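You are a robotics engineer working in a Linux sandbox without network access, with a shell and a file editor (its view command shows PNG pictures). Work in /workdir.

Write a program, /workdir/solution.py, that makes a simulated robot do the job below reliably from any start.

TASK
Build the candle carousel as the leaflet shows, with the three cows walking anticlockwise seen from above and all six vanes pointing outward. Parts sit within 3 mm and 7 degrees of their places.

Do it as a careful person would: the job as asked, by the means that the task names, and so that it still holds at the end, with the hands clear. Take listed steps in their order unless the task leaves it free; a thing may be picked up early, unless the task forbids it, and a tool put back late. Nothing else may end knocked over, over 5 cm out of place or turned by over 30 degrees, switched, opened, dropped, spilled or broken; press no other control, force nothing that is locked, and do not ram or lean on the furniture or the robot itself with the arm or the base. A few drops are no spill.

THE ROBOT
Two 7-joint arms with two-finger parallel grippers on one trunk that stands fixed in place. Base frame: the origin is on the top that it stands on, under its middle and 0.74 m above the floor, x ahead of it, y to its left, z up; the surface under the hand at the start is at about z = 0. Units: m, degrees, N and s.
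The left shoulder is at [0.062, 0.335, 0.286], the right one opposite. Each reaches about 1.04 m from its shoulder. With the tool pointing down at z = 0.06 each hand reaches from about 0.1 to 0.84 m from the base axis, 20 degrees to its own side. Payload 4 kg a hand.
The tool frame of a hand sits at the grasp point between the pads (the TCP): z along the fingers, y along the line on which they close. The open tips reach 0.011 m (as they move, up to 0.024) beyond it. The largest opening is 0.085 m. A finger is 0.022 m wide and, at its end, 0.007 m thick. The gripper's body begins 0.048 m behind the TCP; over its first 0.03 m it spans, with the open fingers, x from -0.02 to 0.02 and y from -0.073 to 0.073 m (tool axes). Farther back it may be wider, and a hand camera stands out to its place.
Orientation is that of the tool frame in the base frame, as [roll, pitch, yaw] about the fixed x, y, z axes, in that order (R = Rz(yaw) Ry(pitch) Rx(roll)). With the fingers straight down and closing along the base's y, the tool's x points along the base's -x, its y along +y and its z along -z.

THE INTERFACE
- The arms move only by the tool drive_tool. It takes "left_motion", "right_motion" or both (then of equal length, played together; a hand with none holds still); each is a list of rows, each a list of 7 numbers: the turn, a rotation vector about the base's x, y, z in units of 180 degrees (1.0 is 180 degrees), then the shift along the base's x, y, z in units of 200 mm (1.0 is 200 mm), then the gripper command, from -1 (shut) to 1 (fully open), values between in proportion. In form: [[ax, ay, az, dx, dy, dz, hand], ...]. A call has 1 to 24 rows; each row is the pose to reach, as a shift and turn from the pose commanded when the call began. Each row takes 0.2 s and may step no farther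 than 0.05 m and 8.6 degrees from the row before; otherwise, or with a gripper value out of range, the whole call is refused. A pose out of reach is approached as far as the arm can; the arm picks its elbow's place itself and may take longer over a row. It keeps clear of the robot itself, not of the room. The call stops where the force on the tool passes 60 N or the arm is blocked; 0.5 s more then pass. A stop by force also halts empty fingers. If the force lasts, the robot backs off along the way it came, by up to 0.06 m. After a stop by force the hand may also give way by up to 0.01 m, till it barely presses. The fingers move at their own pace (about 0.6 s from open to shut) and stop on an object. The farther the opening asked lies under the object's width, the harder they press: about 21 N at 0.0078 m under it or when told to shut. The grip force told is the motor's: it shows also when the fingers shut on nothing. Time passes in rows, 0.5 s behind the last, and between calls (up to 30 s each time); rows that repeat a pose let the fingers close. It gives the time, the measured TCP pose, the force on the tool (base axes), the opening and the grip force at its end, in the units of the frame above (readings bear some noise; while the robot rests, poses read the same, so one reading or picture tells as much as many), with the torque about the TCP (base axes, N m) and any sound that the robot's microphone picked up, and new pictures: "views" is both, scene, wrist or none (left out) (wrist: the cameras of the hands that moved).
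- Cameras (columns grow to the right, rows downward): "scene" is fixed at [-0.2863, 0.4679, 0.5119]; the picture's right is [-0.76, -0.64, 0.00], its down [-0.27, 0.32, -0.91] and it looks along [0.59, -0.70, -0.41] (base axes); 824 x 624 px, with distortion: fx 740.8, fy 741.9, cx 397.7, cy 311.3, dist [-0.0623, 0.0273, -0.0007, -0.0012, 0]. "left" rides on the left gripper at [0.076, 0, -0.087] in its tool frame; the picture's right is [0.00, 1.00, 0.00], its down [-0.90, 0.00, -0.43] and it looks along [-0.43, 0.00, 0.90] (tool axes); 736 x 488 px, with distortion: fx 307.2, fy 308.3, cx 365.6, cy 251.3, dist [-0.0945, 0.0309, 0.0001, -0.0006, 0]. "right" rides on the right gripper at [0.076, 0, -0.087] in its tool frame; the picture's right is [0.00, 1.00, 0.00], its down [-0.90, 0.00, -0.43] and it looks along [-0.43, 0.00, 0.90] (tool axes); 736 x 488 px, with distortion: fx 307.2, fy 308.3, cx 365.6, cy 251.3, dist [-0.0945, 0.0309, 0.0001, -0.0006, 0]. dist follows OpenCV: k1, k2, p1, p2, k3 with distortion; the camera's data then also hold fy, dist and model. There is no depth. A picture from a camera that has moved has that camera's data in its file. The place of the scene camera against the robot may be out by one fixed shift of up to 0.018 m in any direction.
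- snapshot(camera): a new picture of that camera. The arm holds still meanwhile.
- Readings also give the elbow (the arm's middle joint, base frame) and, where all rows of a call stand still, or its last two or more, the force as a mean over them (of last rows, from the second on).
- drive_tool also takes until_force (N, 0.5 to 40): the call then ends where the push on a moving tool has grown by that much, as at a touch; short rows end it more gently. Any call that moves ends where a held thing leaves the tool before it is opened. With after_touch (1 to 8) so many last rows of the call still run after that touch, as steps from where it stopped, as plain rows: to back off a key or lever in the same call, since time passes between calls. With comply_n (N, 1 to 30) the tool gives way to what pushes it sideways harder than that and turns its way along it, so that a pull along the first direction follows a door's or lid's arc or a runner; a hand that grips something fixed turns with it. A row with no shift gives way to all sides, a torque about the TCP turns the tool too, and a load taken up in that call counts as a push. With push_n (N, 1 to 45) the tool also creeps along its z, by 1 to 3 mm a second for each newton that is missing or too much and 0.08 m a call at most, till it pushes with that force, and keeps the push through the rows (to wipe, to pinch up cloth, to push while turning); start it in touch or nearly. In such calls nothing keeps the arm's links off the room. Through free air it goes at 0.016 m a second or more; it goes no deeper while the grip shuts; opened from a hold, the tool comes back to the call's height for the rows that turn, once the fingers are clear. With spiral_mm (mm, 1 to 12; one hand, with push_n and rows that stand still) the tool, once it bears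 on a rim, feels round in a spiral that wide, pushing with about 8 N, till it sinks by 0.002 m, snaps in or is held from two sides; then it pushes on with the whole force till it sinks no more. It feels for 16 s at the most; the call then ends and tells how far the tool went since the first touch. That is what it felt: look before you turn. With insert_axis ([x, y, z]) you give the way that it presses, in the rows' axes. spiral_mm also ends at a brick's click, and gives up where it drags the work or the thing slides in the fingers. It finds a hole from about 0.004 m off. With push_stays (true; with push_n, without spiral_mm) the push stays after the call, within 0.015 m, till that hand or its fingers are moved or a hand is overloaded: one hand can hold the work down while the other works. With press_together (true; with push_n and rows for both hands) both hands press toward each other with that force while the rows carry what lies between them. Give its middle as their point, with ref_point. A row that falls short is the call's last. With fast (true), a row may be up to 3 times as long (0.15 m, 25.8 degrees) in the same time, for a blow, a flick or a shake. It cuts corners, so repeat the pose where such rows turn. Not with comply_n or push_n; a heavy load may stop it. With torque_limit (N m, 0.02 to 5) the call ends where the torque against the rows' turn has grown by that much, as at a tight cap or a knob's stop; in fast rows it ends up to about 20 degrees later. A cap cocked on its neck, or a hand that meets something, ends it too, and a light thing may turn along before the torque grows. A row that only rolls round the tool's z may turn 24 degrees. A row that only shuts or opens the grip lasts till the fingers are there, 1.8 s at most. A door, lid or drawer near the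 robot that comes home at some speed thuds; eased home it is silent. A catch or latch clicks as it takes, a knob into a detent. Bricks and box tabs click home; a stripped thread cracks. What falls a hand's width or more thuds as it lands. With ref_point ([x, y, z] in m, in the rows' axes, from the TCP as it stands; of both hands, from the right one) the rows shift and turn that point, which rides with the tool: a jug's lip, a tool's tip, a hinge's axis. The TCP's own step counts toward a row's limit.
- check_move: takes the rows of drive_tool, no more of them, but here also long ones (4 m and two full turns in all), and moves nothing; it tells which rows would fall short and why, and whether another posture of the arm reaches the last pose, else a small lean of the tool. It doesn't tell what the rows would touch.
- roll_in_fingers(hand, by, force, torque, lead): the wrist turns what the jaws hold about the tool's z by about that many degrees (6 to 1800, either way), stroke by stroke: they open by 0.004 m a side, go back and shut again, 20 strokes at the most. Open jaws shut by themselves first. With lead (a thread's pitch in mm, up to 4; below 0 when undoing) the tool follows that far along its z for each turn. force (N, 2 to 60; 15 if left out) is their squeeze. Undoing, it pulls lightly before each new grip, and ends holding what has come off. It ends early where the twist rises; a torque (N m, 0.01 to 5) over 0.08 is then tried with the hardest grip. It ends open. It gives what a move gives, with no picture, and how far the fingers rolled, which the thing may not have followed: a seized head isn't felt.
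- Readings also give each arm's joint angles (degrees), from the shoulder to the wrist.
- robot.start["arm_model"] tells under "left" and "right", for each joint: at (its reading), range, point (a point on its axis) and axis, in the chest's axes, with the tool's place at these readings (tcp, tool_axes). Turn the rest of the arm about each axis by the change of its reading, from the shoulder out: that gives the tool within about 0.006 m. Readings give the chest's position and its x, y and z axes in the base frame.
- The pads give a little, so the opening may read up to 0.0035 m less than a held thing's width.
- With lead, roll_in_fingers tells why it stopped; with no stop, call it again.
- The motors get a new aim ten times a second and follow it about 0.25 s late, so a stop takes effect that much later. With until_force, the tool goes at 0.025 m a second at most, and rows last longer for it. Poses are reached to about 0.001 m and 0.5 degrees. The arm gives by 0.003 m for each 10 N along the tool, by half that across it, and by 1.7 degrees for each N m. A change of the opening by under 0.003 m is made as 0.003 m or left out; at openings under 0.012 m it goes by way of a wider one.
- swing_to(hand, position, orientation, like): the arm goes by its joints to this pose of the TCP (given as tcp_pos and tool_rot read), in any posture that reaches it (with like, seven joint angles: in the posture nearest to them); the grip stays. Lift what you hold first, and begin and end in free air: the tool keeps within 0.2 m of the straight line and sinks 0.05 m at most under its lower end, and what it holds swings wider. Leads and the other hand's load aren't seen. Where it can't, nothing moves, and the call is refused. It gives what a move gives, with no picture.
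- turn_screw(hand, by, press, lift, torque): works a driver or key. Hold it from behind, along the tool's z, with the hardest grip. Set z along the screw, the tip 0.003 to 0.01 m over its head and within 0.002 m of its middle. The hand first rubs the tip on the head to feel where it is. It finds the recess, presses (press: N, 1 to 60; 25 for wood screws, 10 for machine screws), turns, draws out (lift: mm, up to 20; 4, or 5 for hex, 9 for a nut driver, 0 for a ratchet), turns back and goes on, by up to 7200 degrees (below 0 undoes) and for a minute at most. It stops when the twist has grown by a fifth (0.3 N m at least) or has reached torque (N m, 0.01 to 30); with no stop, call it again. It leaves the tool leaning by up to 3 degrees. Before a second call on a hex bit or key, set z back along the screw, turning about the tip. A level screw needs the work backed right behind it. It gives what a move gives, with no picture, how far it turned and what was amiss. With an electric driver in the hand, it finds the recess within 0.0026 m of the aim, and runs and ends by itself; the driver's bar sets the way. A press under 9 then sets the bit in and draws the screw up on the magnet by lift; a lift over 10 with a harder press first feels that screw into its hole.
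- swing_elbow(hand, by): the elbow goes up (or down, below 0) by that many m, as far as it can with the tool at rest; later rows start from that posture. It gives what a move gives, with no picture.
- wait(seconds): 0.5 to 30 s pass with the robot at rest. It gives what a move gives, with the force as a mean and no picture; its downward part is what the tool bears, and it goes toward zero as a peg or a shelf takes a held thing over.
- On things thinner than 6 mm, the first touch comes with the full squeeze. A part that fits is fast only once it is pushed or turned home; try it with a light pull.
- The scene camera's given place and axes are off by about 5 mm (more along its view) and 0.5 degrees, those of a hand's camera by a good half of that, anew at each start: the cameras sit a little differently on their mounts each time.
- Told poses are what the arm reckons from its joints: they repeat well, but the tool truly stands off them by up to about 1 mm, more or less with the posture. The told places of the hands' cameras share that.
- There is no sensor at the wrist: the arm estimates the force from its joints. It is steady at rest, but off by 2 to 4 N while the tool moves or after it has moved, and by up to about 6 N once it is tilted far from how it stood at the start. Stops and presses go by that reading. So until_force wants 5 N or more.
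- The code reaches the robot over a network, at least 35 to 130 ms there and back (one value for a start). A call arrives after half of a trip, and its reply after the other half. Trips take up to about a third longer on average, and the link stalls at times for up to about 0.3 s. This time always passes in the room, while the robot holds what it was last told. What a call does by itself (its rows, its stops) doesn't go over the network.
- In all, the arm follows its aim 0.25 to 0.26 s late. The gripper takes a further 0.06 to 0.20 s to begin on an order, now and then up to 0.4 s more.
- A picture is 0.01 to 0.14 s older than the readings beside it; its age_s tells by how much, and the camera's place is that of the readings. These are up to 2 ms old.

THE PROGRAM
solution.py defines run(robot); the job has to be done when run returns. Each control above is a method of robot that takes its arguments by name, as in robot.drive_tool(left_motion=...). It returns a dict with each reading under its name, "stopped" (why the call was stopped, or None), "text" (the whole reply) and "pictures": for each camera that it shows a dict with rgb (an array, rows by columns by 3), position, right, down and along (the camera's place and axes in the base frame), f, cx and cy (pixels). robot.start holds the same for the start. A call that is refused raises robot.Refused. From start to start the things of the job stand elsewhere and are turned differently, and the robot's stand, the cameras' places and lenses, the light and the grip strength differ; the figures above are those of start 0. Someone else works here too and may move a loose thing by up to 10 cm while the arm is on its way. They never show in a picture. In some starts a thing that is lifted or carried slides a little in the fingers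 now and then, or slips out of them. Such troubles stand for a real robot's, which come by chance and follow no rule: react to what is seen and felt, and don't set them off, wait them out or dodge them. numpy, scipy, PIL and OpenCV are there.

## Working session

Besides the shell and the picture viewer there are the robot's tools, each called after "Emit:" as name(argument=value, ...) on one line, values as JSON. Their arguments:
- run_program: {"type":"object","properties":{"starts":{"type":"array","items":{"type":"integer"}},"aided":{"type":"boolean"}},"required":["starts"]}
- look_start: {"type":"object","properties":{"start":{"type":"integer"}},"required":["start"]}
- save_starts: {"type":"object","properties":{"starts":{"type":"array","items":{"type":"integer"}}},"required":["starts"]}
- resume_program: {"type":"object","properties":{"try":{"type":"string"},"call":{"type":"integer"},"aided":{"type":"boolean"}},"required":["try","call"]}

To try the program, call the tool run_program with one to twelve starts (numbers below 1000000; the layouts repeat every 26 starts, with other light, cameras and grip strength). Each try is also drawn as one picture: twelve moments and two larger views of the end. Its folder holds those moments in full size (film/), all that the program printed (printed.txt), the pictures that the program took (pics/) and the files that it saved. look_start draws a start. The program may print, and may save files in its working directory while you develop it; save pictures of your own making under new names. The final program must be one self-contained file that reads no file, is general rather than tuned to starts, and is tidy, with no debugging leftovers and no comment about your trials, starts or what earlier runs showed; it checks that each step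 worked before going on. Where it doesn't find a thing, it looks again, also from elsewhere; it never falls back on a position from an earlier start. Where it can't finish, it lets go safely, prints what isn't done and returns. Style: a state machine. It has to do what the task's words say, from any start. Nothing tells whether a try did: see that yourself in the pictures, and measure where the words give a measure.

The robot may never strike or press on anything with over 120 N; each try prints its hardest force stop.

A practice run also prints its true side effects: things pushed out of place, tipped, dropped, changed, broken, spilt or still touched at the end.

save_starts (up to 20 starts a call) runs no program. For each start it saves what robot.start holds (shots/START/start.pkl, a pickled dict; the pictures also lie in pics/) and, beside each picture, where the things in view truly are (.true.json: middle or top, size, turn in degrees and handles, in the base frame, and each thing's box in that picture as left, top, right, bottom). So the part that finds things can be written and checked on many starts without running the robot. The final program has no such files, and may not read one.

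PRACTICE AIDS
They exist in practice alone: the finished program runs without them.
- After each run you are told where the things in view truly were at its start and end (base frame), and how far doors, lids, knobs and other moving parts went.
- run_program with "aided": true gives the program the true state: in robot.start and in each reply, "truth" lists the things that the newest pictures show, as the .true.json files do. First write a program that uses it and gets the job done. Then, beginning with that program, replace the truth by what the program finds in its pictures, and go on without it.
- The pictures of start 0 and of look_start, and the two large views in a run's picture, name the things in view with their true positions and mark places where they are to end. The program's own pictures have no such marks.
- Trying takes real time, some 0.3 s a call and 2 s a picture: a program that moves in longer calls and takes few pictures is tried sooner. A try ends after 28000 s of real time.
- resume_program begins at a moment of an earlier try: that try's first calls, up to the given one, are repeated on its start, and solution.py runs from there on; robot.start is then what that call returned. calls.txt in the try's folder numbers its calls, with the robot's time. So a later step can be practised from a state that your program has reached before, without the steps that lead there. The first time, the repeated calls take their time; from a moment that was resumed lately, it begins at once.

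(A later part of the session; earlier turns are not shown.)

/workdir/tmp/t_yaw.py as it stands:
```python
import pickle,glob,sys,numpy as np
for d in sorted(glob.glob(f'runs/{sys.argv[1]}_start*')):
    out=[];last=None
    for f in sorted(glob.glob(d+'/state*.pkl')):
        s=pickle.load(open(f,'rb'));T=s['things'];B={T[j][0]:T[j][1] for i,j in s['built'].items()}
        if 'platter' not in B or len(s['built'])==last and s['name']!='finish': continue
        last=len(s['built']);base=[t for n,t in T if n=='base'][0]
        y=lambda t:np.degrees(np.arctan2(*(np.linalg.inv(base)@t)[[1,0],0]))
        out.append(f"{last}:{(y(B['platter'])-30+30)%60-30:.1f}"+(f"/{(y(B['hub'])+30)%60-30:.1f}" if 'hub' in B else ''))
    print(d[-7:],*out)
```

Emit:
run_program(starts=[54,55,56,59,64,65,66,67,69,70,71,72])

```text
start 54: the program ran to its end; ended at 1729 s after 1065 calls; force stops 0; side effects: none; picture: runs/018_start54/film.png
truly, at the start (base frame, m): carousel base middle [0.298, -0.084, 0.009], turned -90.0 degrees; carousel platter middle [0.32, 0.219, 0.079], turned -78.0 degrees; wooden cow middle [0.112, -0.01, 0.02], turned -64.0 degrees; wooden cow middle [0.246, -0.184, 0.02], turned 108.0 degrees; wooden cow middle [0.139, -0.078, 0.02], turned 38.0 degrees; carousel pillar middle [0.412, -0.253, 0.082], turned -77.0 degrees; carousel candle middle [0.274, -0.343, 0.045], turned -91.0 degrees; carousel pillar middle [0.425, -0.308, 0.082], turned -77.0 degrees; carousel candle middle [0.334, -0.344, 0.045], turned -91.0 degrees; carousel crossbar middle [0.331, 0.111, 0.006], turned -91.0 degrees; carousel hub middle [0.177, 0.02, 0.013], turned -90.0 degrees; carousel vane middle [0.137, 0.09, 0.01], turned -49.0 degrees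; carousel vane middle [0.42, 0.06, 0.029], turned -22.0 degrees; carousel vane middle [0.472, 0.202, 0.01], turned -84.0 degrees; carousel vane middle [0.187, -0.076, 0.009], turned -95.0 degrees; carousel vane middle [0.113, -0.137, 0.01], turned 144.0 degrees
truly, at the end (base frame, m): carousel base middle [0.298, -0.084, 0.009], turned -90.0 degrees; carousel platter middle [0.298, -0.084, 0.087], turned -90.0 degrees; wooden cow middle [0.313, -0.057, 0.044], turned 150.0 degrees; wooden cow middle [0.315, -0.11, 0.044], turned 30.0 degrees; wooden cow middle [0.267, -0.085, 0.044], turned -90.0 degrees; carousel pillar middle [0.299, -0.153, 0.076], turned -77.0 degrees; carousel candle middle [0.368, -0.083, 0.039], turned -59.0 degrees; carousel pillar middle [0.298, -0.015, 0.076], turned -88.0 degrees; carousel candle middle [0.229, -0.084, 0.039], turned -90.0 degrees; carousel crossbar middle [0.299, -0.084, 0.139], turned -90.0 degrees; carousel hub middle [0.299, -0.084, 0.167], turned -31.0 degrees; carousel vane middle [0.299, -0.031, 0.183], turned 89.0 degrees; carousel vane middle [0.344, -0.111, 0.183], turned -31.0 degrees; carousel vane middle [0.345, -0.058, 0.183], turned 29.0 degrees; carousel vane middle [0.253, -0.056, 0.183], turned 149.0 degrees; carousel vane middle [0.252, -0.109, 0.183], turned -151.0 degrees
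The carousel is built.
built 16 troubles 0 calls 1062 real 3622 MB 333

start 55: the program ran to its end; ended at 2120 s after 1323 calls; force stops 0; side effects: none; picture: runs/018_start55/film.png
truly, at the start (base frame, m): carousel base middle [0.282, -0.18, 0.009], turned -90.0 degrees; carousel platter middle [0.309, 0.099, 0.081], turned -80.0 degrees; wooden cow middle [0.149, -0.29, 0.02], turned 122.0 degrees; wooden cow middle [0.224, -0.444, 0.02], turned -13.0 degrees; wooden cow middle [0.17, -0.18, 0.02], turned 49.0 degrees; carousel pillar middle [0.438, -0.388, 0.082], turned -90.0 degrees; carousel candle middle [0.297, -0.398, 0.045], turned -90.0 degrees; carousel pillar middle [0.438, -0.444, 0.082], turned -90.0 degrees; carousel candle middle [0.357, -0.398, 0.045], turned -90.0 degrees; carousel crossbar middle [0.335, 0.02, 0.006], turned -88.0 degrees; carousel hub middle [0.082, -0.139, 0.013], turned -36.0 degrees; carousel vane middle [0.416, -0.01, 0.029], turned -15.0 degrees; carousel vane middle [0.442, 0.093, 0.01], turned -21.0 degrees; carousel vane middle [0.289, -0.087, 0.014], turned -98.0 degrees; carousel vane middle [0.451, -0.122, 0.029], turned 118.0 degrees; carousel vane middle [0.345, -0.456, 0.01], turned 180.0 degrees
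truly, at the end (base frame, m): carousel base middle [0.282, -0.18, 0.009], turned -90.0 degrees; carousel platter middle [0.282, -0.18, 0.087], turned -150.0 degrees; wooden cow middle [0.313, -0.179, 0.044], turned 90.0 degrees; wooden cow middle [0.266, -0.154, 0.044], turned -149.0 degrees; wooden cow middle [0.268, -0.207, 0.044], turned -30.0 degrees; carousel pillar middle [0.282, -0.111, 0.076], turned 0.0 degrees; carousel candle middle [0.213, -0.179, 0.039], turned 30.0 degrees; carousel pillar middle [0.282, -0.249, 0.076], turned -31.0 degrees; carousel candle middle [0.351, -0.18, 0.039], turned -120.0 degrees; carousel crossbar middle [0.282, -0.18, 0.139], turned -90.0 degrees; carousel hub middle [0.282, -0.18, 0.167], turned 27.0 degrees; carousel vane middle [0.327, -0.209, 0.183], turned -33.0 degrees; carousel vane middle [0.279, -0.233, 0.183], turned -93.0 degrees; carousel vane middle [0.235, -0.204, 0.183], turned -153.0 degrees; carousel vane middle [0.285, -0.127, 0.183], turned 87.0 degrees; carousel vane middle [0.329, -0.156, 0.183], turned 27.0 degrees
Setback: the left hand shut to 0 mm instead of 10.
The carousel is built.
built 16 troubles 1 calls 1323 real 4158 MB 315

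start 56: the program ran to its end; ended at 2191 s after 1282 calls; force stops 0; side effects: none; picture: runs/018_start56/film.png
truly, at the start (base frame, m): carousel base middle [0.232, -0.13, 0.009], turned -90.0 degrees; carousel platter middle [0.171, 0.128, 0.083], turned 139.0 degrees; wooden cow middle [0.13, -0.234, 0.007], turned -51.0 degrees; wooden cow middle [0.152, -0.278, 0.02], turned -28.0 degrees; wooden cow middle [0.307, -0.236, 0.007], turned 78.0 degrees; carousel pillar middle [0.39, -0.344, 0.082], turned -100.0 degrees; carousel candle middle [0.237, -0.367, 0.045], turned -91.0 degrees; carousel pillar middle [0.38, -0.4, 0.082], turned -100.0 degrees; carousel candle middle [0.297, -0.369, 0.045], turned -91.0 degrees; carousel crossbar middle [0.303, 0.14, 0.006], turned -107.0 degrees; carousel hub middle [0.08, -0.143, 0.013], turned -141.0 degrees; carousel vane middle [0.413, 0.151, 0.01], turned 164.0 degrees; carousel vane middle [0.304, 0.139, 0.017], turned -1.0 degrees; carousel vane middle [0.33, 0.097, 0.023], turned -17.0 degrees; carousel vane middle [0.393, -0.097, 0.029], turned 0.0 degrees; carousel vane middle [0.302, -0.034, 0.01], turned -12.0 degrees
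truly, at the end (base frame, m): carousel base middle [0.232, -0.13, 0.009], turned -90.0 degrees; carousel platter middle [0.232, -0.13, 0.087], turned 89.0 degrees; wooden cow middle [0.217, -0.157, 0.044], turned -31.0 degrees; wooden cow middle [0.263, -0.13, 0.044], turned 89.0 degrees; wooden cow middle [0.216, -0.104, 0.044], turned -150.0 degrees; carousel pillar middle [0.232, -0.061, 0.076], turned 50.0 degrees; carousel candle middle [0.301, -0.13, 0.039], turned 179.0 degrees; carousel pillar middle [0.232, -0.199, 0.076], turned 21.0 degrees; carousel candle middle [0.163, -0.13, 0.039], turned -90.0 degrees; carousel crossbar middle [0.232, -0.13, 0.139], turned -90.0 degrees; carousel hub middle [0.232, -0.13, 0.167], turned -90.0 degrees; carousel vane middle [0.232, -0.183, 0.183], turned -90.0 degrees; carousel vane middle [0.186, -0.157, 0.183], turned -150.0 degrees; carousel vane middle [0.278, -0.103, 0.183], turned 30.0 degrees; carousel vane middle [0.232, -0.077, 0.183], turned 90.0 degrees; carousel vane middle [0.186, -0.104, 0.183], turned 150.0 degrees
Setback: the right hand met something.
The carousel is built.
built 16 troubles 1 calls 1278 real 4236 MB 325

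start 59: the program ran to its end; ended at 1916 s after 1175 calls; force stops 0; side effects: none; picture: runs/018_start59/film.png
truly, at the start (base frame, m): carousel base middle [0.276, -0.065, 0.009], turned -96.0 degrees; carousel platter middle [0.161, 0.167, 0.076], turned -144.0 degrees; wooden cow middle [0.162, -0.052, 0.007], turned -68.0 degrees; wooden cow middle [0.327, -0.159, 0.007], turned 18.0 degrees; wooden cow middle [0.216, -0.337, 0.02], turned -32.0 degrees; carousel pillar middle [0.436, -0.284, 0.082], turned -95.0 degrees; carousel candle middle [0.297, -0.298, 0.045], turned -90.0 degrees; carousel pillar middle [0.431, -0.34, 0.082], turned -95.0 degrees; carousel candle middle [0.357, -0.298, 0.045], turned -90.0 degrees; carousel crossbar middle [0.324, 0.186, 0.006], turned 86.0 degrees; carousel hub middle [0.109, 0.071, 0.013], turned 36.0 degrees; carousel vane middle [0.352, 0.251, 0.016], turned 16.0 degrees; carousel vane middle [0.48, 0.226, 0.01], turned 19.0 degrees; carousel vane middle [0.489, 0.075, 0.011], turned -91.0 degrees; carousel vane middle [0.453, -0.026, 0.029], turned 115.0 degrees; carousel vane middle [0.217, -0.204, 0.01], turned 98.0 degrees
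truly, at the end (base frame, m): carousel base middle [0.276, -0.065, 0.009], turned -96.0 degrees; carousel platter middle [0.276, -0.065, 0.087], turned -156.0 degrees; wooden cow middle [0.259, -0.091, 0.044], turned -36.0 degrees; wooden cow middle [0.262, -0.037, 0.044], turned -156.0 degrees; wooden cow middle [0.307, -0.067, 0.044], turned 84.0 degrees; carousel pillar middle [0.283, 0.004, 0.076], turned -42.0 degrees; carousel candle middle [0.345, -0.072, 0.039], turned 26.0 degrees; carousel pillar middle [0.269, -0.134, 0.076], turned -39.0 degrees; carousel candle middle [0.207, -0.058, 0.039], turned 173.0 degrees; carousel crossbar middle [0.277, -0.065, 0.139], turned 84.0 degrees; carousel hub middle [0.276, -0.065, 0.167], turned 21.0 degrees; carousel vane middle [0.268, -0.117, 0.183], turned -99.0 degrees; carousel vane middle [0.227, -0.084, 0.183], turned -159.0 degrees; carousel vane middle [0.285, -0.013, 0.183], turned 81.0 degrees; carousel vane middle [0.235, -0.031, 0.183], turned 141.0 degrees; carousel vane middle [0.326, -0.046, 0.183], turned 21.0 degrees
Setback: the vane does not sit in its place.
The carousel is built.
built 16 troubles 1 calls 1173 real 3918 MB 337

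start 64: the program ran to its end; ended at 1923 s after 1169 calls; force stops 0; side effects: none; picture: runs/018_start64/film.png
truly, at the start (base frame, m): carousel base middle [0.282, -0.098, 0.009], turned -94.0 degrees; carousel platter middle [0.109, 0.18, 0.076], turned 53.0 degrees; wooden cow middle [0.261, 0.046, 0.02], turned -24.0 degrees; wooden cow middle [0.264, -0.361, 0.02], turned -63.0 degrees; wooden cow middle [0.158, -0.05, 0.02], turned 80.0 degrees; carousel pillar middle [0.415, -0.246, 0.082], turned -126.0 degrees; carousel candle middle [0.227, -0.319, 0.045], turned -84.0 degrees; carousel pillar middle [0.381, -0.291, 0.082], turned -126.0 degrees; carousel candle middle [0.287, -0.314, 0.045], turned -84.0 degrees; carousel crossbar middle [0.343, 0.146, 0.006], turned -79.0 degrees; carousel hub middle [0.088, -0.126, 0.013], turned 158.0 degrees; carousel vane middle [0.354, 0.165, 0.011], turned 170.0 degrees; carousel vane middle [0.347, -0.03, 0.019], turned -106.0 degrees; carousel vane middle [0.156, 0.035, 0.01], turned 170.0 degrees; carousel vane middle [0.203, -0.149, 0.011], turned 93.0 degrees; carousel vane middle [0.321, -0.152, 0.023], turned 122.0 degrees
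truly, at the end (base frame, m): carousel base middle [0.283, -0.098, 0.009], turned -94.0 degrees; carousel platter middle [0.283, -0.098, 0.087], turned 85.0 degrees; wooden cow middle [0.313, -0.099, 0.044], turned 85.0 degrees; wooden cow middle [0.269, -0.07, 0.044], turned -154.0 degrees; wooden cow middle [0.266, -0.123, 0.044], turned -35.0 degrees; carousel pillar middle [0.278, -0.167, 0.076], turned -131.0 degrees; carousel candle middle [0.351, -0.102, 0.039], turned -27.0 degrees; carousel pillar middle [0.287, -0.029, 0.076], turned -42.0 degrees; carousel candle middle [0.214, -0.093, 0.039], turned -119.0 degrees; carousel crossbar middle [0.283, -0.098, 0.139], turned -93.0 degrees; carousel hub middle [0.283, -0.098, 0.167], turned -153.0 degrees; carousel vane middle [0.235, -0.122, 0.183], turned -153.0 degrees; carousel vane middle [0.239, -0.069, 0.183], turned 147.0 degrees; carousel vane middle [0.286, -0.045, 0.183], turned 87.0 degrees; carousel vane middle [0.28, -0.151, 0.183], turned -93.0 degrees; carousel vane middle [0.33, -0.074, 0.183], turned 27.0 degrees
The carousel is built.
built 16 troubles 0 calls 1165 real 3954 MB 333

start 65: the program ran to its end; ended at 2199 s after 1242 calls; force stops 0; side effects: none; picture: runs/018_start65/film.png
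truly, at the start (base frame, m): carousel base middle [0.282, -0.13, 0.009], turned -90.0 degrees; carousel platter middle [0.102, 0.085, 0.076], turned 44.0 degrees; wooden cow middle [0.167, -0.252, 0.02], turned 83.0 degrees; wooden cow middle [0.231, -0.234, 0.02], turned -30.0 degrees; wooden cow middle [0.358, -0.445, 0.02], turned 83.0 degrees; carousel pillar middle [0.452, -0.305, 0.082], turned -87.0 degrees; carousel candle middle [0.272, -0.367, 0.045], turned -88.0 degrees; carousel pillar middle [0.455, -0.361, 0.082], turned -87.0 degrees; carousel candle middle [0.332, -0.365, 0.045], turned -88.0 degrees; carousel crossbar middle [0.401, 0.199, 0.006], turned 48.0 degrees; carousel hub middle [0.159, -0.049, 0.013], turned -84.0 degrees; carousel vane middle [0.328, -0.088, 0.023], turned -93.0 degrees; carousel vane middle [0.433, 0.164, 0.007], turned -171.0 degrees; carousel vane middle [0.414, -0.172, 0.029], turned -32.0 degrees; carousel vane middle [0.443, -0.097, 0.029], turned 0.0 degrees; carousel vane middle [0.332, 0.029, 0.01], turned -135.0 degrees
truly, at the end (base frame, m): carousel base middle [0.282, -0.13, 0.009], turned -90.0 degrees; carousel platter middle [0.282, -0.13, 0.087], turned 86.0 degrees; wooden cow middle [0.313, -0.131, 0.044], turned 86.0 degrees; wooden cow middle [0.266, -0.156, 0.044], turned -34.0 degrees; wooden cow middle [0.267, -0.103, 0.044], turned -154.0 degrees; carousel pillar middle [0.282, -0.061, 0.076], turned -28.0 degrees; carousel candle middle [0.213, -0.13, 0.039], turned -1.0 degrees; carousel pillar middle [0.282, -0.199, 0.076], turned -118.0 degrees; carousel candle middle [0.351, -0.13, 0.039], turned -125.0 degrees; carousel crossbar middle [0.282, -0.13, 0.139], turned 90.0 degrees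; carousel hub middle [0.282, -0.13, 0.167], turned -94.0 degrees; carousel vane middle [0.326, -0.159, 0.183], turned -34.0 degrees; carousel vane middle [0.238, -0.1, 0.183], turned 146.0 degrees; carousel vane middle [0.33, -0.107, 0.183], turned 26.0 degrees; carousel vane middle [0.235, -0.153, 0.183], turned -154.0 degrees; carousel vane middle [0.286, -0.077, 0.183], turned 86.0 degrees
Setback: the vane is not where it was expected.
Setback: the right arm has no free way.
The carousel is built.
built 16 troubles 2 calls 1242 real 4262 MB 326

start 66: the program ran to its end; ended at 2423 s after 1470 calls; force stops 0; side effects: none; picture: runs/018_start66/film.png
truly, at the start (base frame, m): carousel base middle [0.282, -0.08, 0.009], turned -90.0 degrees; carousel platter middle [0.127, 0.107, 0.077], turned -4.0 degrees; wooden cow middle [0.242, -0.259, 0.02], turned 50.0 degrees; wooden cow middle [0.137, -0.169, 0.02], turned -153.0 degrees; wooden cow middle [0.228, -0.206, 0.02], turned 5.0 degrees; carousel pillar middle [0.437, -0.308, 0.082], turned -84.0 degrees; carousel candle middle [0.297, -0.298, 0.045], turned -90.0 degrees; carousel pillar middle [0.443, -0.364, 0.082], turned -84.0 degrees; carousel candle middle [0.357, -0.298, 0.045], turned -90.0 degrees; carousel crossbar middle [0.321, 0.134, 0.006], turned -86.0 degrees; carousel hub middle [0.133, -0.006, 0.013], turned -80.0 degrees; carousel vane middle [0.359, 0.114, 0.011], turned -113.0 degrees; carousel vane middle [0.366, 0.023, 0.01], turned -108.0 degrees; carousel vane middle [0.449, -0.024, 0.029], turned 123.0 degrees; carousel vane middle [0.351, -0.391, 0.007], turned -109.0 degrees; carousel vane middle [0.337, 0.225, 0.007], turned 144.0 degrees
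truly, at the end (base frame, m): carousel base middle [0.282, -0.08, 0.009], turned -90.0 degrees; carousel platter middle [0.282, -0.08, 0.087], turned 23.0 degrees; wooden cow middle [0.3, -0.055, 0.044], turned 143.0 degrees; wooden cow middle [0.252, -0.077, 0.044], turned -96.0 degrees; wooden cow middle [0.295, -0.108, 0.044], turned 23.0 degrees; carousel pillar middle [0.282, -0.011, 0.076], turned -10.0 degrees; carousel candle middle [0.213, -0.08, 0.039], turned 179.0 degrees; carousel pillar middle [0.282, -0.149, 0.076], turned 37.0 degrees; carousel candle middle [0.351, -0.08, 0.039], turned -149.0 degrees; carousel crossbar middle [0.282, -0.08, 0.139], turned 90.0 degrees; carousel hub middle [0.282, -0.08, 0.167], turned -98.0 degrees; carousel vane middle [0.29, -0.028, 0.183], turned 82.0 degrees; carousel vane middle [0.275, -0.133, 0.183], turned -98.0 degrees; carousel vane middle [0.241, -0.048, 0.183], turned 142.0 degrees; carousel vane middle [0.233, -0.1, 0.183], turned -158.0 degrees; carousel vane middle [0.331, -0.06, 0.183], turned 22.0 degrees
Setback: the vane is not where it was expected.
Setback: the cow slipped in the left hand.
Setback: the hub does not go in.
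Setback: the vane is not where it was expected.
The carousel is built.
built 16 troubles 4 calls 1467 real 4407 MB 335

start 67: the program ran to its end; ended at 1802 s after 1142 calls; force stops 0; side effects: none; picture: runs/018_start67/film.png
truly, at the start (base frame, m): carousel base middle [0.282, -0.08, 0.009], turned -90.0 degrees; carousel platter middle [0.128, 0.198, 0.077], turned -143.0 degrees; wooden cow middle [0.259, 0.033, 0.02], turned 176.0 degrees; wooden cow middle [0.482, -0.366, 0.02], turned 134.0 degrees; wooden cow middle [0.345, 0.073, 0.02], turned 12.0 degrees; carousel pillar middle [0.453, -0.236, 0.082], turned -99.0 degrees; carousel candle middle [0.262, -0.323, 0.045], turned -113.0 degrees; carousel pillar middle [0.444, -0.291, 0.082], turned -99.0 degrees; carousel candle middle [0.317, -0.347, 0.045], turned -113.0 degrees; carousel crossbar middle [0.341, 0.166, 0.006], turned 106.0 degrees; carousel hub middle [0.139, -0.013, 0.013], turned -173.0 degrees; carousel vane middle [0.376, 0.182, 0.007], turned 86.0 degrees; carousel vane middle [0.444, 0.079, 0.029], turned 0.0 degrees; carousel vane middle [0.444, 0.016, 0.029], turned 0.0 degrees; carousel vane middle [0.483, 0.241, 0.007], turned 49.0 degrees; carousel vane middle [0.163, -0.127, 0.01], turned -68.0 degrees
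truly, at the end (base frame, m): carousel base middle [0.282, -0.08, 0.009], turned -90.0 degrees; carousel platter middle [0.282, -0.08, 0.087], turned 31.0 degrees; wooden cow middle [0.296, -0.052, 0.044], turned 151.0 degrees; wooden cow middle [0.299, -0.106, 0.044], turned 31.0 degrees; wooden cow middle [0.251, -0.082, 0.044], turned -89.0 degrees; carousel pillar middle [0.282, -0.149, 0.076], turned -101.0 degrees; carousel candle middle [0.351, -0.08, 0.039], turned -83.0 degrees; carousel pillar middle [0.282, -0.011, 0.076], turned -100.0 degrees; carousel candle middle [0.213, -0.08, 0.039], turned -52.0 degrees; carousel crossbar middle [0.282, -0.08, 0.139], turned -90.0 degrees; carousel hub middle [0.282, -0.08, 0.167], turned 153.0 degrees; carousel vane middle [0.286, -0.133, 0.183], turned -87.0 degrees; carousel vane middle [0.279, -0.027, 0.183], turned 93.0 degrees; carousel vane middle [0.33, -0.104, 0.183], turned -27.0 degrees; carousel vane middle [0.327, -0.051, 0.183], turned 33.0 degrees; carousel vane middle [0.238, -0.109, 0.183], turned -147.0 degrees
Setback: the vane does not sit in its place.
The carousel is built.
built 16 troubles 1 calls 1139 real 3830 MB 334

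start 69: the program ran to its end; ended at 2761 s after 1508 calls; force stops 0; side effects: none; picture: runs/018_start69/film.png
truly, at the start (base frame, m): carousel base middle [0.267, -0.094, 0.009], turned -87.0 degrees; carousel platter middle [0.186, 0.149, 0.078], turned -144.0 degrees; wooden cow middle [0.213, -0.3, 0.02], turned 25.0 degrees; wooden cow middle [0.378, -0.139, 0.022], turned 40.0 degrees; wooden cow middle [0.243, -0.212, 0.007], turned 124.0 degrees; carousel pillar middle [0.439, -0.259, 0.082], turned -98.0 degrees; carousel candle middle [0.297, -0.298, 0.045], turned -90.0 degrees; carousel pillar middle [0.431, -0.314, 0.082], turned -98.0 degrees; carousel candle middle [0.357, -0.298, 0.045], turned -90.0 degrees; carousel crossbar middle [0.357, 0.161, 0.006], turned -85.0 degrees; carousel hub middle [0.12, -0.11, 0.013], turned 60.0 degrees; carousel vane middle [0.442, 0.239, 0.01], turned 135.0 degrees; carousel vane middle [0.378, 0.21, 0.017], turned -50.0 degrees; carousel vane middle [0.26, -0.022, 0.023], turned -139.0 degrees; carousel vane middle [0.343, -0.018, 0.01], turned -85.0 degrees; carousel vane middle [0.301, -0.367, 0.01], turned 96.0 degrees
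truly, at the end (base frame, m): carousel base middle [0.267, -0.094, 0.009], turned -87.0 degrees; carousel platter middle [0.267, -0.094, 0.087], turned -87.0 degrees; wooden cow middle [0.237, -0.097, 0.044], turned -87.0 degrees; wooden cow middle [0.28, -0.066, 0.044], turned 154.0 degrees; wooden cow middle [0.285, -0.12, 0.044], turned 34.0 degrees; carousel pillar middle [0.263, -0.026, 0.076], turned 83.0 degrees; carousel candle middle [0.198, -0.098, 0.039], turned 37.0 degrees; carousel pillar middle [0.271, -0.163, 0.076], turned -34.0 degrees; carousel candle middle [0.336, -0.09, 0.039], turned -147.0 degrees; carousel crossbar middle [0.267, -0.094, 0.139], turned 93.0 degrees; carousel hub middle [0.267, -0.094, 0.167], turned 94.0 degrees; carousel vane middle [0.264, -0.041, 0.183], turned 94.0 degrees; carousel vane middle [0.271, -0.147, 0.183], turned -86.0 degrees; carousel vane middle [0.315, -0.118, 0.183], turned -26.0 degrees; carousel vane middle [0.22, -0.071, 0.183], turned 154.0 degrees; carousel vane middle [0.223, -0.124, 0.183], turned -146.0 degrees
Setback: the vane is not where it was expected.
Setback: the vane is not where it was expected.
Setback: the vane is not where it was expected.
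Setback: the vane cannot be made out.
Setback: the vane cannot be made out.
Setback: the vane cannot be made out.
Setback: the vane does not sit in its place.
The carousel is built.
built 16 troubles 7 calls 1506 real 4599 MB 333

start 70: the program ran to its end; ended at 2272 s after 1371 calls; force stops 0; side effects: none; picture: runs/018_start70/film.png
truly, at the start (base frame, m): carousel base middle [0.282, -0.08, 0.009], turned -90.0 degrees; carousel platter middle [0.165, 0.116, 0.076], turned -54.0 degrees; wooden cow middle [0.156, -0.035, 0.02], turned -10.0 degrees; wooden cow middle [0.236, -0.191, 0.02], turned 115.0 degrees; wooden cow middle [0.488, -0.375, 0.02], turned 30.0 degrees; carousel pillar middle [0.446, -0.261, 0.082], turned -91.0 degrees; carousel candle middle [0.297, -0.298, 0.045], turned -90.0 degrees; carousel pillar middle [0.445, -0.317, 0.082], turned -91.0 degrees; carousel candle middle [0.357, -0.298, 0.045], turned -90.0 degrees; carousel crossbar middle [0.435, 0.237, 0.006], turned 147.0 degrees; carousel hub middle [0.163, 0.019, 0.013], turned -90.0 degrees; carousel vane middle [0.436, 0.19, 0.011], turned 0.0 degrees; carousel vane middle [0.357, 0.137, 0.01], turned -71.0 degrees; carousel vane middle [0.476, 0.048, 0.011], turned -112.0 degrees; carousel vane middle [0.267, 0.007, 0.022], turned -85.0 degrees; carousel vane middle [0.178, -0.1, 0.01], turned 85.0 degrees
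truly, at the end (base frame, m): carousel base middle [0.282, -0.08, 0.009], turned -90.0 degrees; carousel platter middle [0.282, -0.08, 0.087], turned -31.0 degrees; wooden cow middle [0.266, -0.107, 0.044], turned -31.0 degrees; wooden cow middle [0.313, -0.08, 0.044], turned 89.0 degrees; wooden cow middle [0.266, -0.053, 0.044], turned -151.0 degrees; carousel pillar middle [0.282, -0.149, 0.076], turned -61.0 degrees; carousel candle middle [0.351, -0.08, 0.039], turned -120.0 degrees; carousel pillar middle [0.282, -0.011, 0.076], turned 80.0 degrees; carousel candle middle [0.213, -0.08, 0.039], turned -89.0 degrees; carousel crossbar middle [0.282, -0.08, 0.139], turned 90.0 degrees; carousel hub middle [0.282, -0.08, 0.167], turned -91.0 degrees; carousel vane middle [0.281, -0.133, 0.183], turned -91.0 degrees; carousel vane middle [0.328, -0.054, 0.183], turned 29.0 degrees; carousel vane middle [0.236, -0.106, 0.183], turned -151.0 degrees; carousel vane middle [0.283, -0.027, 0.183], turned 89.0 degrees; carousel vane middle [0.327, -0.107, 0.183], turned -31.0 degrees
Setback: the left hand shut to 0 mm instead of 10.
Setback: the vane slipped in the left hand.
The carousel is built.
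built 16 troubles 2 calls 1368 real 4348 MB 338

start 71: the program ran to its end; ended at 1761 s after 1137 calls; force stops 0; side effects: none; picture: runs/018_start71/film.png
truly, at the start (base frame, m): carousel base middle [0.281, -0.168, 0.009], turned -89.0 degrees; carousel platter middle [0.224, 0.048, 0.078], turned 93.0 degrees; wooden cow middle [0.151, -0.228, 0.007], turned -15.0 degrees; wooden cow middle [0.417, -0.479, 0.02], turned -4.0 degrees; wooden cow middle [0.358, -0.263, 0.007], turned 4.0 degrees; carousel pillar middle [0.429, -0.335, 0.082], turned -84.0 degrees; carousel candle middle [0.278, -0.405, 0.045], turned -82.0 degrees; carousel pillar middle [0.435, -0.391, 0.082], turned -84.0 degrees; carousel candle middle [0.338, -0.397, 0.045], turned -82.0 degrees; carousel crossbar middle [0.335, 0.032, 0.006], turned -98.0 degrees; carousel hub middle [0.081, -0.152, 0.013], turned -120.0 degrees; carousel vane middle [0.446, 0.103, 0.009], turned -9.0 degrees; carousel vane middle [0.443, -0.021, 0.029], turned 0.0 degrees; carousel vane middle [0.357, -0.079, 0.007], turned -81.0 degrees; carousel vane middle [0.443, -0.147, 0.029], turned 0.0 degrees; carousel vane middle [0.233, -0.091, 0.014], turned -135.0 degrees
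truly, at the end (base frame, m): carousel base middle [0.281, -0.168, 0.009], turned -89.0 degrees; carousel platter middle [0.281, -0.168, 0.087], turned 91.0 degrees; wooden cow middle [0.267, -0.195, 0.044], turned -29.0 degrees; wooden cow middle [0.264, -0.142, 0.044], turned -148.0 degrees; wooden cow middle [0.311, -0.166, 0.044], turned 91.0 degrees; carousel pillar middle [0.282, -0.237, 0.076], turned -85.0 degrees; carousel candle middle [0.211, -0.169, 0.039], turned -22.0 degrees; carousel pillar middle [0.279, -0.099, 0.076], turned -173.0 degrees; carousel candle middle [0.349, -0.167, 0.039], turned 97.0 degrees; carousel crossbar middle [0.281, -0.168, 0.139], turned -89.0 degrees; carousel hub middle [0.28, -0.168, 0.167], turned -89.0 degrees; carousel vane middle [0.327, -0.193, 0.183], turned -29.0 degrees; carousel vane middle [0.234, -0.142, 0.183], turned 151.0 degrees; carousel vane middle [0.279, -0.115, 0.183], turned 91.0 degrees; carousel vane middle [0.326, -0.141, 0.183], turned 31.0 degrees; carousel vane middle [0.235, -0.195, 0.183], turned -149.0 degrees
The carousel is built.
built 16 troubles 0 calls 1136 real 3671 MB 316

start 72: the program ran to its end; ended at 2325 s after 1447 calls; force stops 0; side effects: none; picture: runs/018_start72/film.png
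truly, at the start (base frame, m): carousel base middle [0.289, -0.081, 0.009], turned -90.0 degrees; carousel platter middle [0.316, 0.163, 0.082], turned 62.0 degrees; wooden cow middle [0.364, -0.351, 0.02], turned -161.0 degrees; wooden cow middle [0.205, -0.321, 0.02], turned 140.0 degrees; wooden cow middle [0.44, -0.393, 0.02], turned -65.0 degrees; carousel pillar middle [0.433, -0.252, 0.082], turned -90.0 degrees; carousel candle middle [0.297, -0.298, 0.045], turned -90.0 degrees; carousel pillar middle [0.432, -0.308, 0.082], turned -90.0 degrees; carousel candle middle [0.357, -0.298, 0.045], turned -90.0 degrees; carousel crossbar middle [0.322, 0.11, 0.006], turned -94.0 degrees; carousel hub middle [0.096, 0.016, 0.013], turned 1.0 degrees; carousel vane middle [0.463, 0.179, 0.01], turned -18.0 degrees; carousel vane middle [0.396, -0.022, 0.019], turned -24.0 degrees; carousel vane middle [0.143, -0.07, 0.01], turned 94.0 degrees; carousel vane middle [0.122, 0.12, 0.007], turned -156.0 degrees; carousel vane middle [0.316, -0.03, 0.023], turned -94.0 degrees
truly, at the end (base frame, m): carousel base middle [0.289, -0.081, 0.009], turned -90.0 degrees; carousel platter middle [0.289, -0.081, 0.087], turned 30.0 degrees; wooden cow middle [0.304, -0.054, 0.044], turned 150.0 degrees; wooden cow middle [0.305, -0.107, 0.044], turned 30.0 degrees; wooden cow middle [0.258, -0.082, 0.044], turned -90.0 degrees; carousel pillar middle [0.29, -0.15, 0.076], turned -91.0 degrees; carousel candle middle [0.358, -0.081, 0.039], turned -128.0 degrees; carousel pillar middle [0.289, -0.012, 0.076], turned -32.0 degrees; carousel candle middle [0.22, -0.081, 0.039], turned -119.0 degrees; carousel crossbar middle [0.29, -0.081, 0.139], turned -90.0 degrees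; carousel hub middle [0.289, -0.081, 0.167], turned -28.0 degrees; carousel vane middle [0.244, -0.109, 0.183], turned -148.0 degrees; carousel vane middle [0.336, -0.106, 0.183], turned -28.0 degrees; carousel vane middle [0.334, -0.053, 0.183], turned 32.0 degrees; carousel vane middle [0.291, -0.134, 0.183], turned -88.0 degrees; carousel vane middle [0.287, -0.028, 0.183], turned 92.0 degrees
Setback: the vane is not where it was expected.
Setback: the right arm did not get where it was sent.
Setback: the hub does not go in.
Setback: the vane does not sit in its place.
The carousel is built.
built 16 troubles 4 calls 1447 real 4427 MB 336
```

```bash
cd /workdir && cp solution.py tmp/solution_018_dev.py && ls runs/018_start54/film | tr '\n' ' '; python3 - <<'EOF'
import cv2,glob,numpy as np
ims=[]
for d in sorted(glob.glob('runs/018_start*')):
    im=cv2.imread(d+'/film.png');print(d,im.shape)
EOF
python3 tmp/t_yaw.py 018; cat dev/ctx.sh; grep -n "TROUBLE" runs/018_start*/log.txt | sed 's/runs.018_//'
```

```text
00_0s.png 01_39s.png 02_100s.png 03_176s.png 04_282s.png 05_391s.png 06_611s.png 07_846s.png 08_1045s.png 09_1225s.png 10_1522s.png 11_1729s.png runs/018_start54 (1000, 1280, 3)
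runs/018_start55 (1000, 1280, 3)
runs/018_start56 (1000, 1280, 3)
runs/018_start59 (1000, 1280, 3)
runs/018_start64 (1000, 1280, 3)
runs/018_start65 (1000, 1280, 3)
runs/018_start66 (1000, 1280, 3)
runs/018_start67 (1000, 1280, 3)
runs/018_start69 (1000, 1280, 3)
runs/018_start70 (1000, 1280, 3)
runs/018_start71 (1000, 1280, 3)
runs/018_start72 (1000, 1280, 3)
start54 1:-0.3 2:-0.8 3:-1.1 4:-1.3 5:-1.3 6:-1.3 7:-1.3 8:-1.3 9:-1.4 10:-1.4/-1.0 11:-1.4/-1.4 12:-1.4/-1.4 13:-1.4/-0.6 14:-1.4/-0.9 15:-1.4/-1.2 16:-1.4/-1.3 16:-1.5/-1.2
start55 1:-0.2 2:-0.8 3:-0.5 4:0.6 5:0.6 6:0.6 7:0.6 8:0.6 9:0.5 10:0.5/0.3 11:0.5/-2.3 12:0.5/-2.4 13:0.5/-2.4 14:0.5/-2.1 15:0.5/-2.4 16:-0.3/-2.9 16:-0.1/-2.0
start56 1:-0.4 2:0.1 3:-0.6 4:-0.7 5:-0.7 6:-0.7 7:-0.7 8:-0.7 9:-0.6 10:-0.5/-0.4 11:-0.5/-0.4 12:-0.5/-0.3 13:-0.5/-0.1 14:-0.5/-0.9 15:-0.5/-0.4 16:-0.5/0.2 16:-0.5/0.5
start59 1:0.0 2:-0.1 3:-0.1 4:0.3 5:0.3 6:0.3 7:0.3 8:0.3 9:0.2 10:0.2/0.1 11:0.2/-1.4 12:0.1/-1.9 13:0.1/-2.1 14:0.1/-2.5 15:0.1/-2.5 16:0.1/-3.4 16:0.6/-3.0
start64 1:0.2 2:0.2 3:0.3 4:-0.8 5:-0.8 6:-0.8 7:-0.8 8:-0.8 9:-0.9 10:-0.9/-1.1 11:-0.9/-0.8 12:-0.9/-0.3 13:-0.9/0.2 14:-0.9/0.2 15:-0.9/0.7 16:-0.9/0.1 16:-2.0/0.5
start65 1:-0.1 2:0.3 3:-3.9 4:-5.0 5:-5.0 6:-5.0 7:-5.0 8:-5.0 9:-5.0 10:-5.0/-4.7 11:-5.0/-5.1 12:-5.0/-5.2 13:-5.0/-4.9 14:-5.0/-4.2 15:-3.7/-4.0 16:-3.7/-4.0 16:-4.0/-4.3
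start66 1:0.0 2:0.2 3:-7.3 4:-6.8 5:-6.8 6:-6.8 7:-6.8 8:-6.8 9:-6.8 10:-6.9/-6.9 11:-6.9/-7.4 12:-6.9/-6.7 13:-6.9/-6.9 14:-6.9/-7.1 15:-7.0/-8.0 16:-7.0/-8.1 16:-6.3/-7.8
start67 1:0.5 2:0.6 3:0.5 4:1.5 5:1.5 6:1.5 7:1.5 8:1.5 9:1.5 10:1.5/1.4 11:1.5/1.5 12:1.5/2.1 13:1.5/1.9 14:1.5/2.8 15:1.5/3.0 16:1.9/3.5
start69 1:0.3 2:0.7 3:0.4 4:-0.2 5:-0.2 6:-0.2 7:-0.2 8:-0.2 9:-0.2 10:-0.1/0.2 11:-0.1/-0.6 12:-0.1/-0.4 13:0.6/-0.5 14:0.6/-0.4 15:0.6/1.0 16:0.6/0.8 16:0.8/0.9
start70 1:-0.3 2:0.1 3:-0.9 4:-0.6 5:-0.6 6:-0.6 7:-0.6 8:-0.6 9:-0.7 10:-0.7/-0.7 11:-1.3/0.1 12:-1.3/0.1 13:-1.3/2.1 14:-1.3/1.4 15:-1.7/-0.6 16:-1.7/-0.5 16:-1.9/-0.4
start71 1:0.2 2:0.2 3:-0.0 4:0.9 5:0.9 6:0.9 7:0.9 8:0.9 9:0.9 10:0.8/0.8 11:0.8/0.6 12:0.8/-0.1 13:0.8/0.1 14:0.8/0.5 15:0.8/0.0 16:0.8/0.1 16:-0.3/0.2
start72 1:0.1 2:-0.2 3:-0.3 4:0.1 5:0.1 6:0.1 7:0.1 8:0.1 9:0.1 10:0.2/0.3 11:0.2/0.5 12:0.2/1.4 13:0.2/1.3 14:0.7/1.5 15:0.7/1.6 16:0.7/1.5 16:0.5/2.2
#!/bin/bash
# ctx.sh run lo hi [width]
awk -v a=$2 -v b=$3 '{n=substr($1,2)+0} n>=a&&n<=b' /workdir/runs/$1/log.txt | grep -v "REFUSED\|CHOOSE\|RECOVER\|EXAMINE\|INSERT${5:+\|$5}" | sed -E 's/ [0-9]+r\]/]/; s/ +/ /g' | cut -c1-${4:-150}; echo
start55/log.txt:323:[1098 1619s 3607r] TROUBLE the left hand shut to 0 mm instead of 10
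start56/log.txt:48:[192 373s 855r] TROUBLE the right hand met something
start59/log.txt:216:[771 1136s 2643r] TROUBLE the vane does not sit in its place
start65/log.txt:214:[755 1123s 2650r] TROUBLE the vane is not where it was expected
start65/log.txt:271:[973 1576s 3552r] TROUBLE the right arm has no free way
start66/log.txt:10:[73 189s 425r] TROUBLE the vane is not where it was expected
start66/log.txt:58:[262 499s 991r] TROUBLE the cow slipped in the left hand
start66/log.txt:246:[928 1372s 2908r] TROUBLE the hub does not go in
start66/log.txt:333:[1204 1836s 3794r] TROUBLE the vane is not where it was expected
start67/log.txt:308:[1076 1632s 3651r] TROUBLE the vane does not sit in its place
start69/log.txt:235:[815 1240s 2793r] TROUBLE the vane is not where it was expected
start69/log.txt:241:[871 1391s 3011r] TROUBLE the vane is not where it was expected
start69/log.txt:247:[927 1541s 3219r] TROUBLE the vane is not where it was expected
start69/log.txt:257:[999 1732s 3452r] TROUBLE the vane cannot be made out
start69/log.txt:263:[1007 1748s 3492r] TROUBLE the vane cannot be made out
start69/log.txt:271:[1021 1774s 3549r] TROUBLE the vane cannot be made out
start69/log.txt:298:[1166 2057s 3882r] TROUBLE the vane does not sit in its place
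start70/log.txt:182:[648 961s 2364r] TROUBLE the left hand shut to 0 mm instead of 10
start70/log.txt:307:[1094 1730s 3774r] TROUBLE the vane slipped in the left hand
start72/log.txt:10:[72 189s 405r] TROUBLE the vane is not where it was expected
start72/log.txt:75:[331 692s 1393r] TROUBLE the right arm did not get where it was sent
start72/log.txt:222:[813 1204s 2741r] TROUBLE the hub does not go in
start72/log.txt:340:[1194 1771s 3840r] TROUBLE the vane does not sit in its place
```

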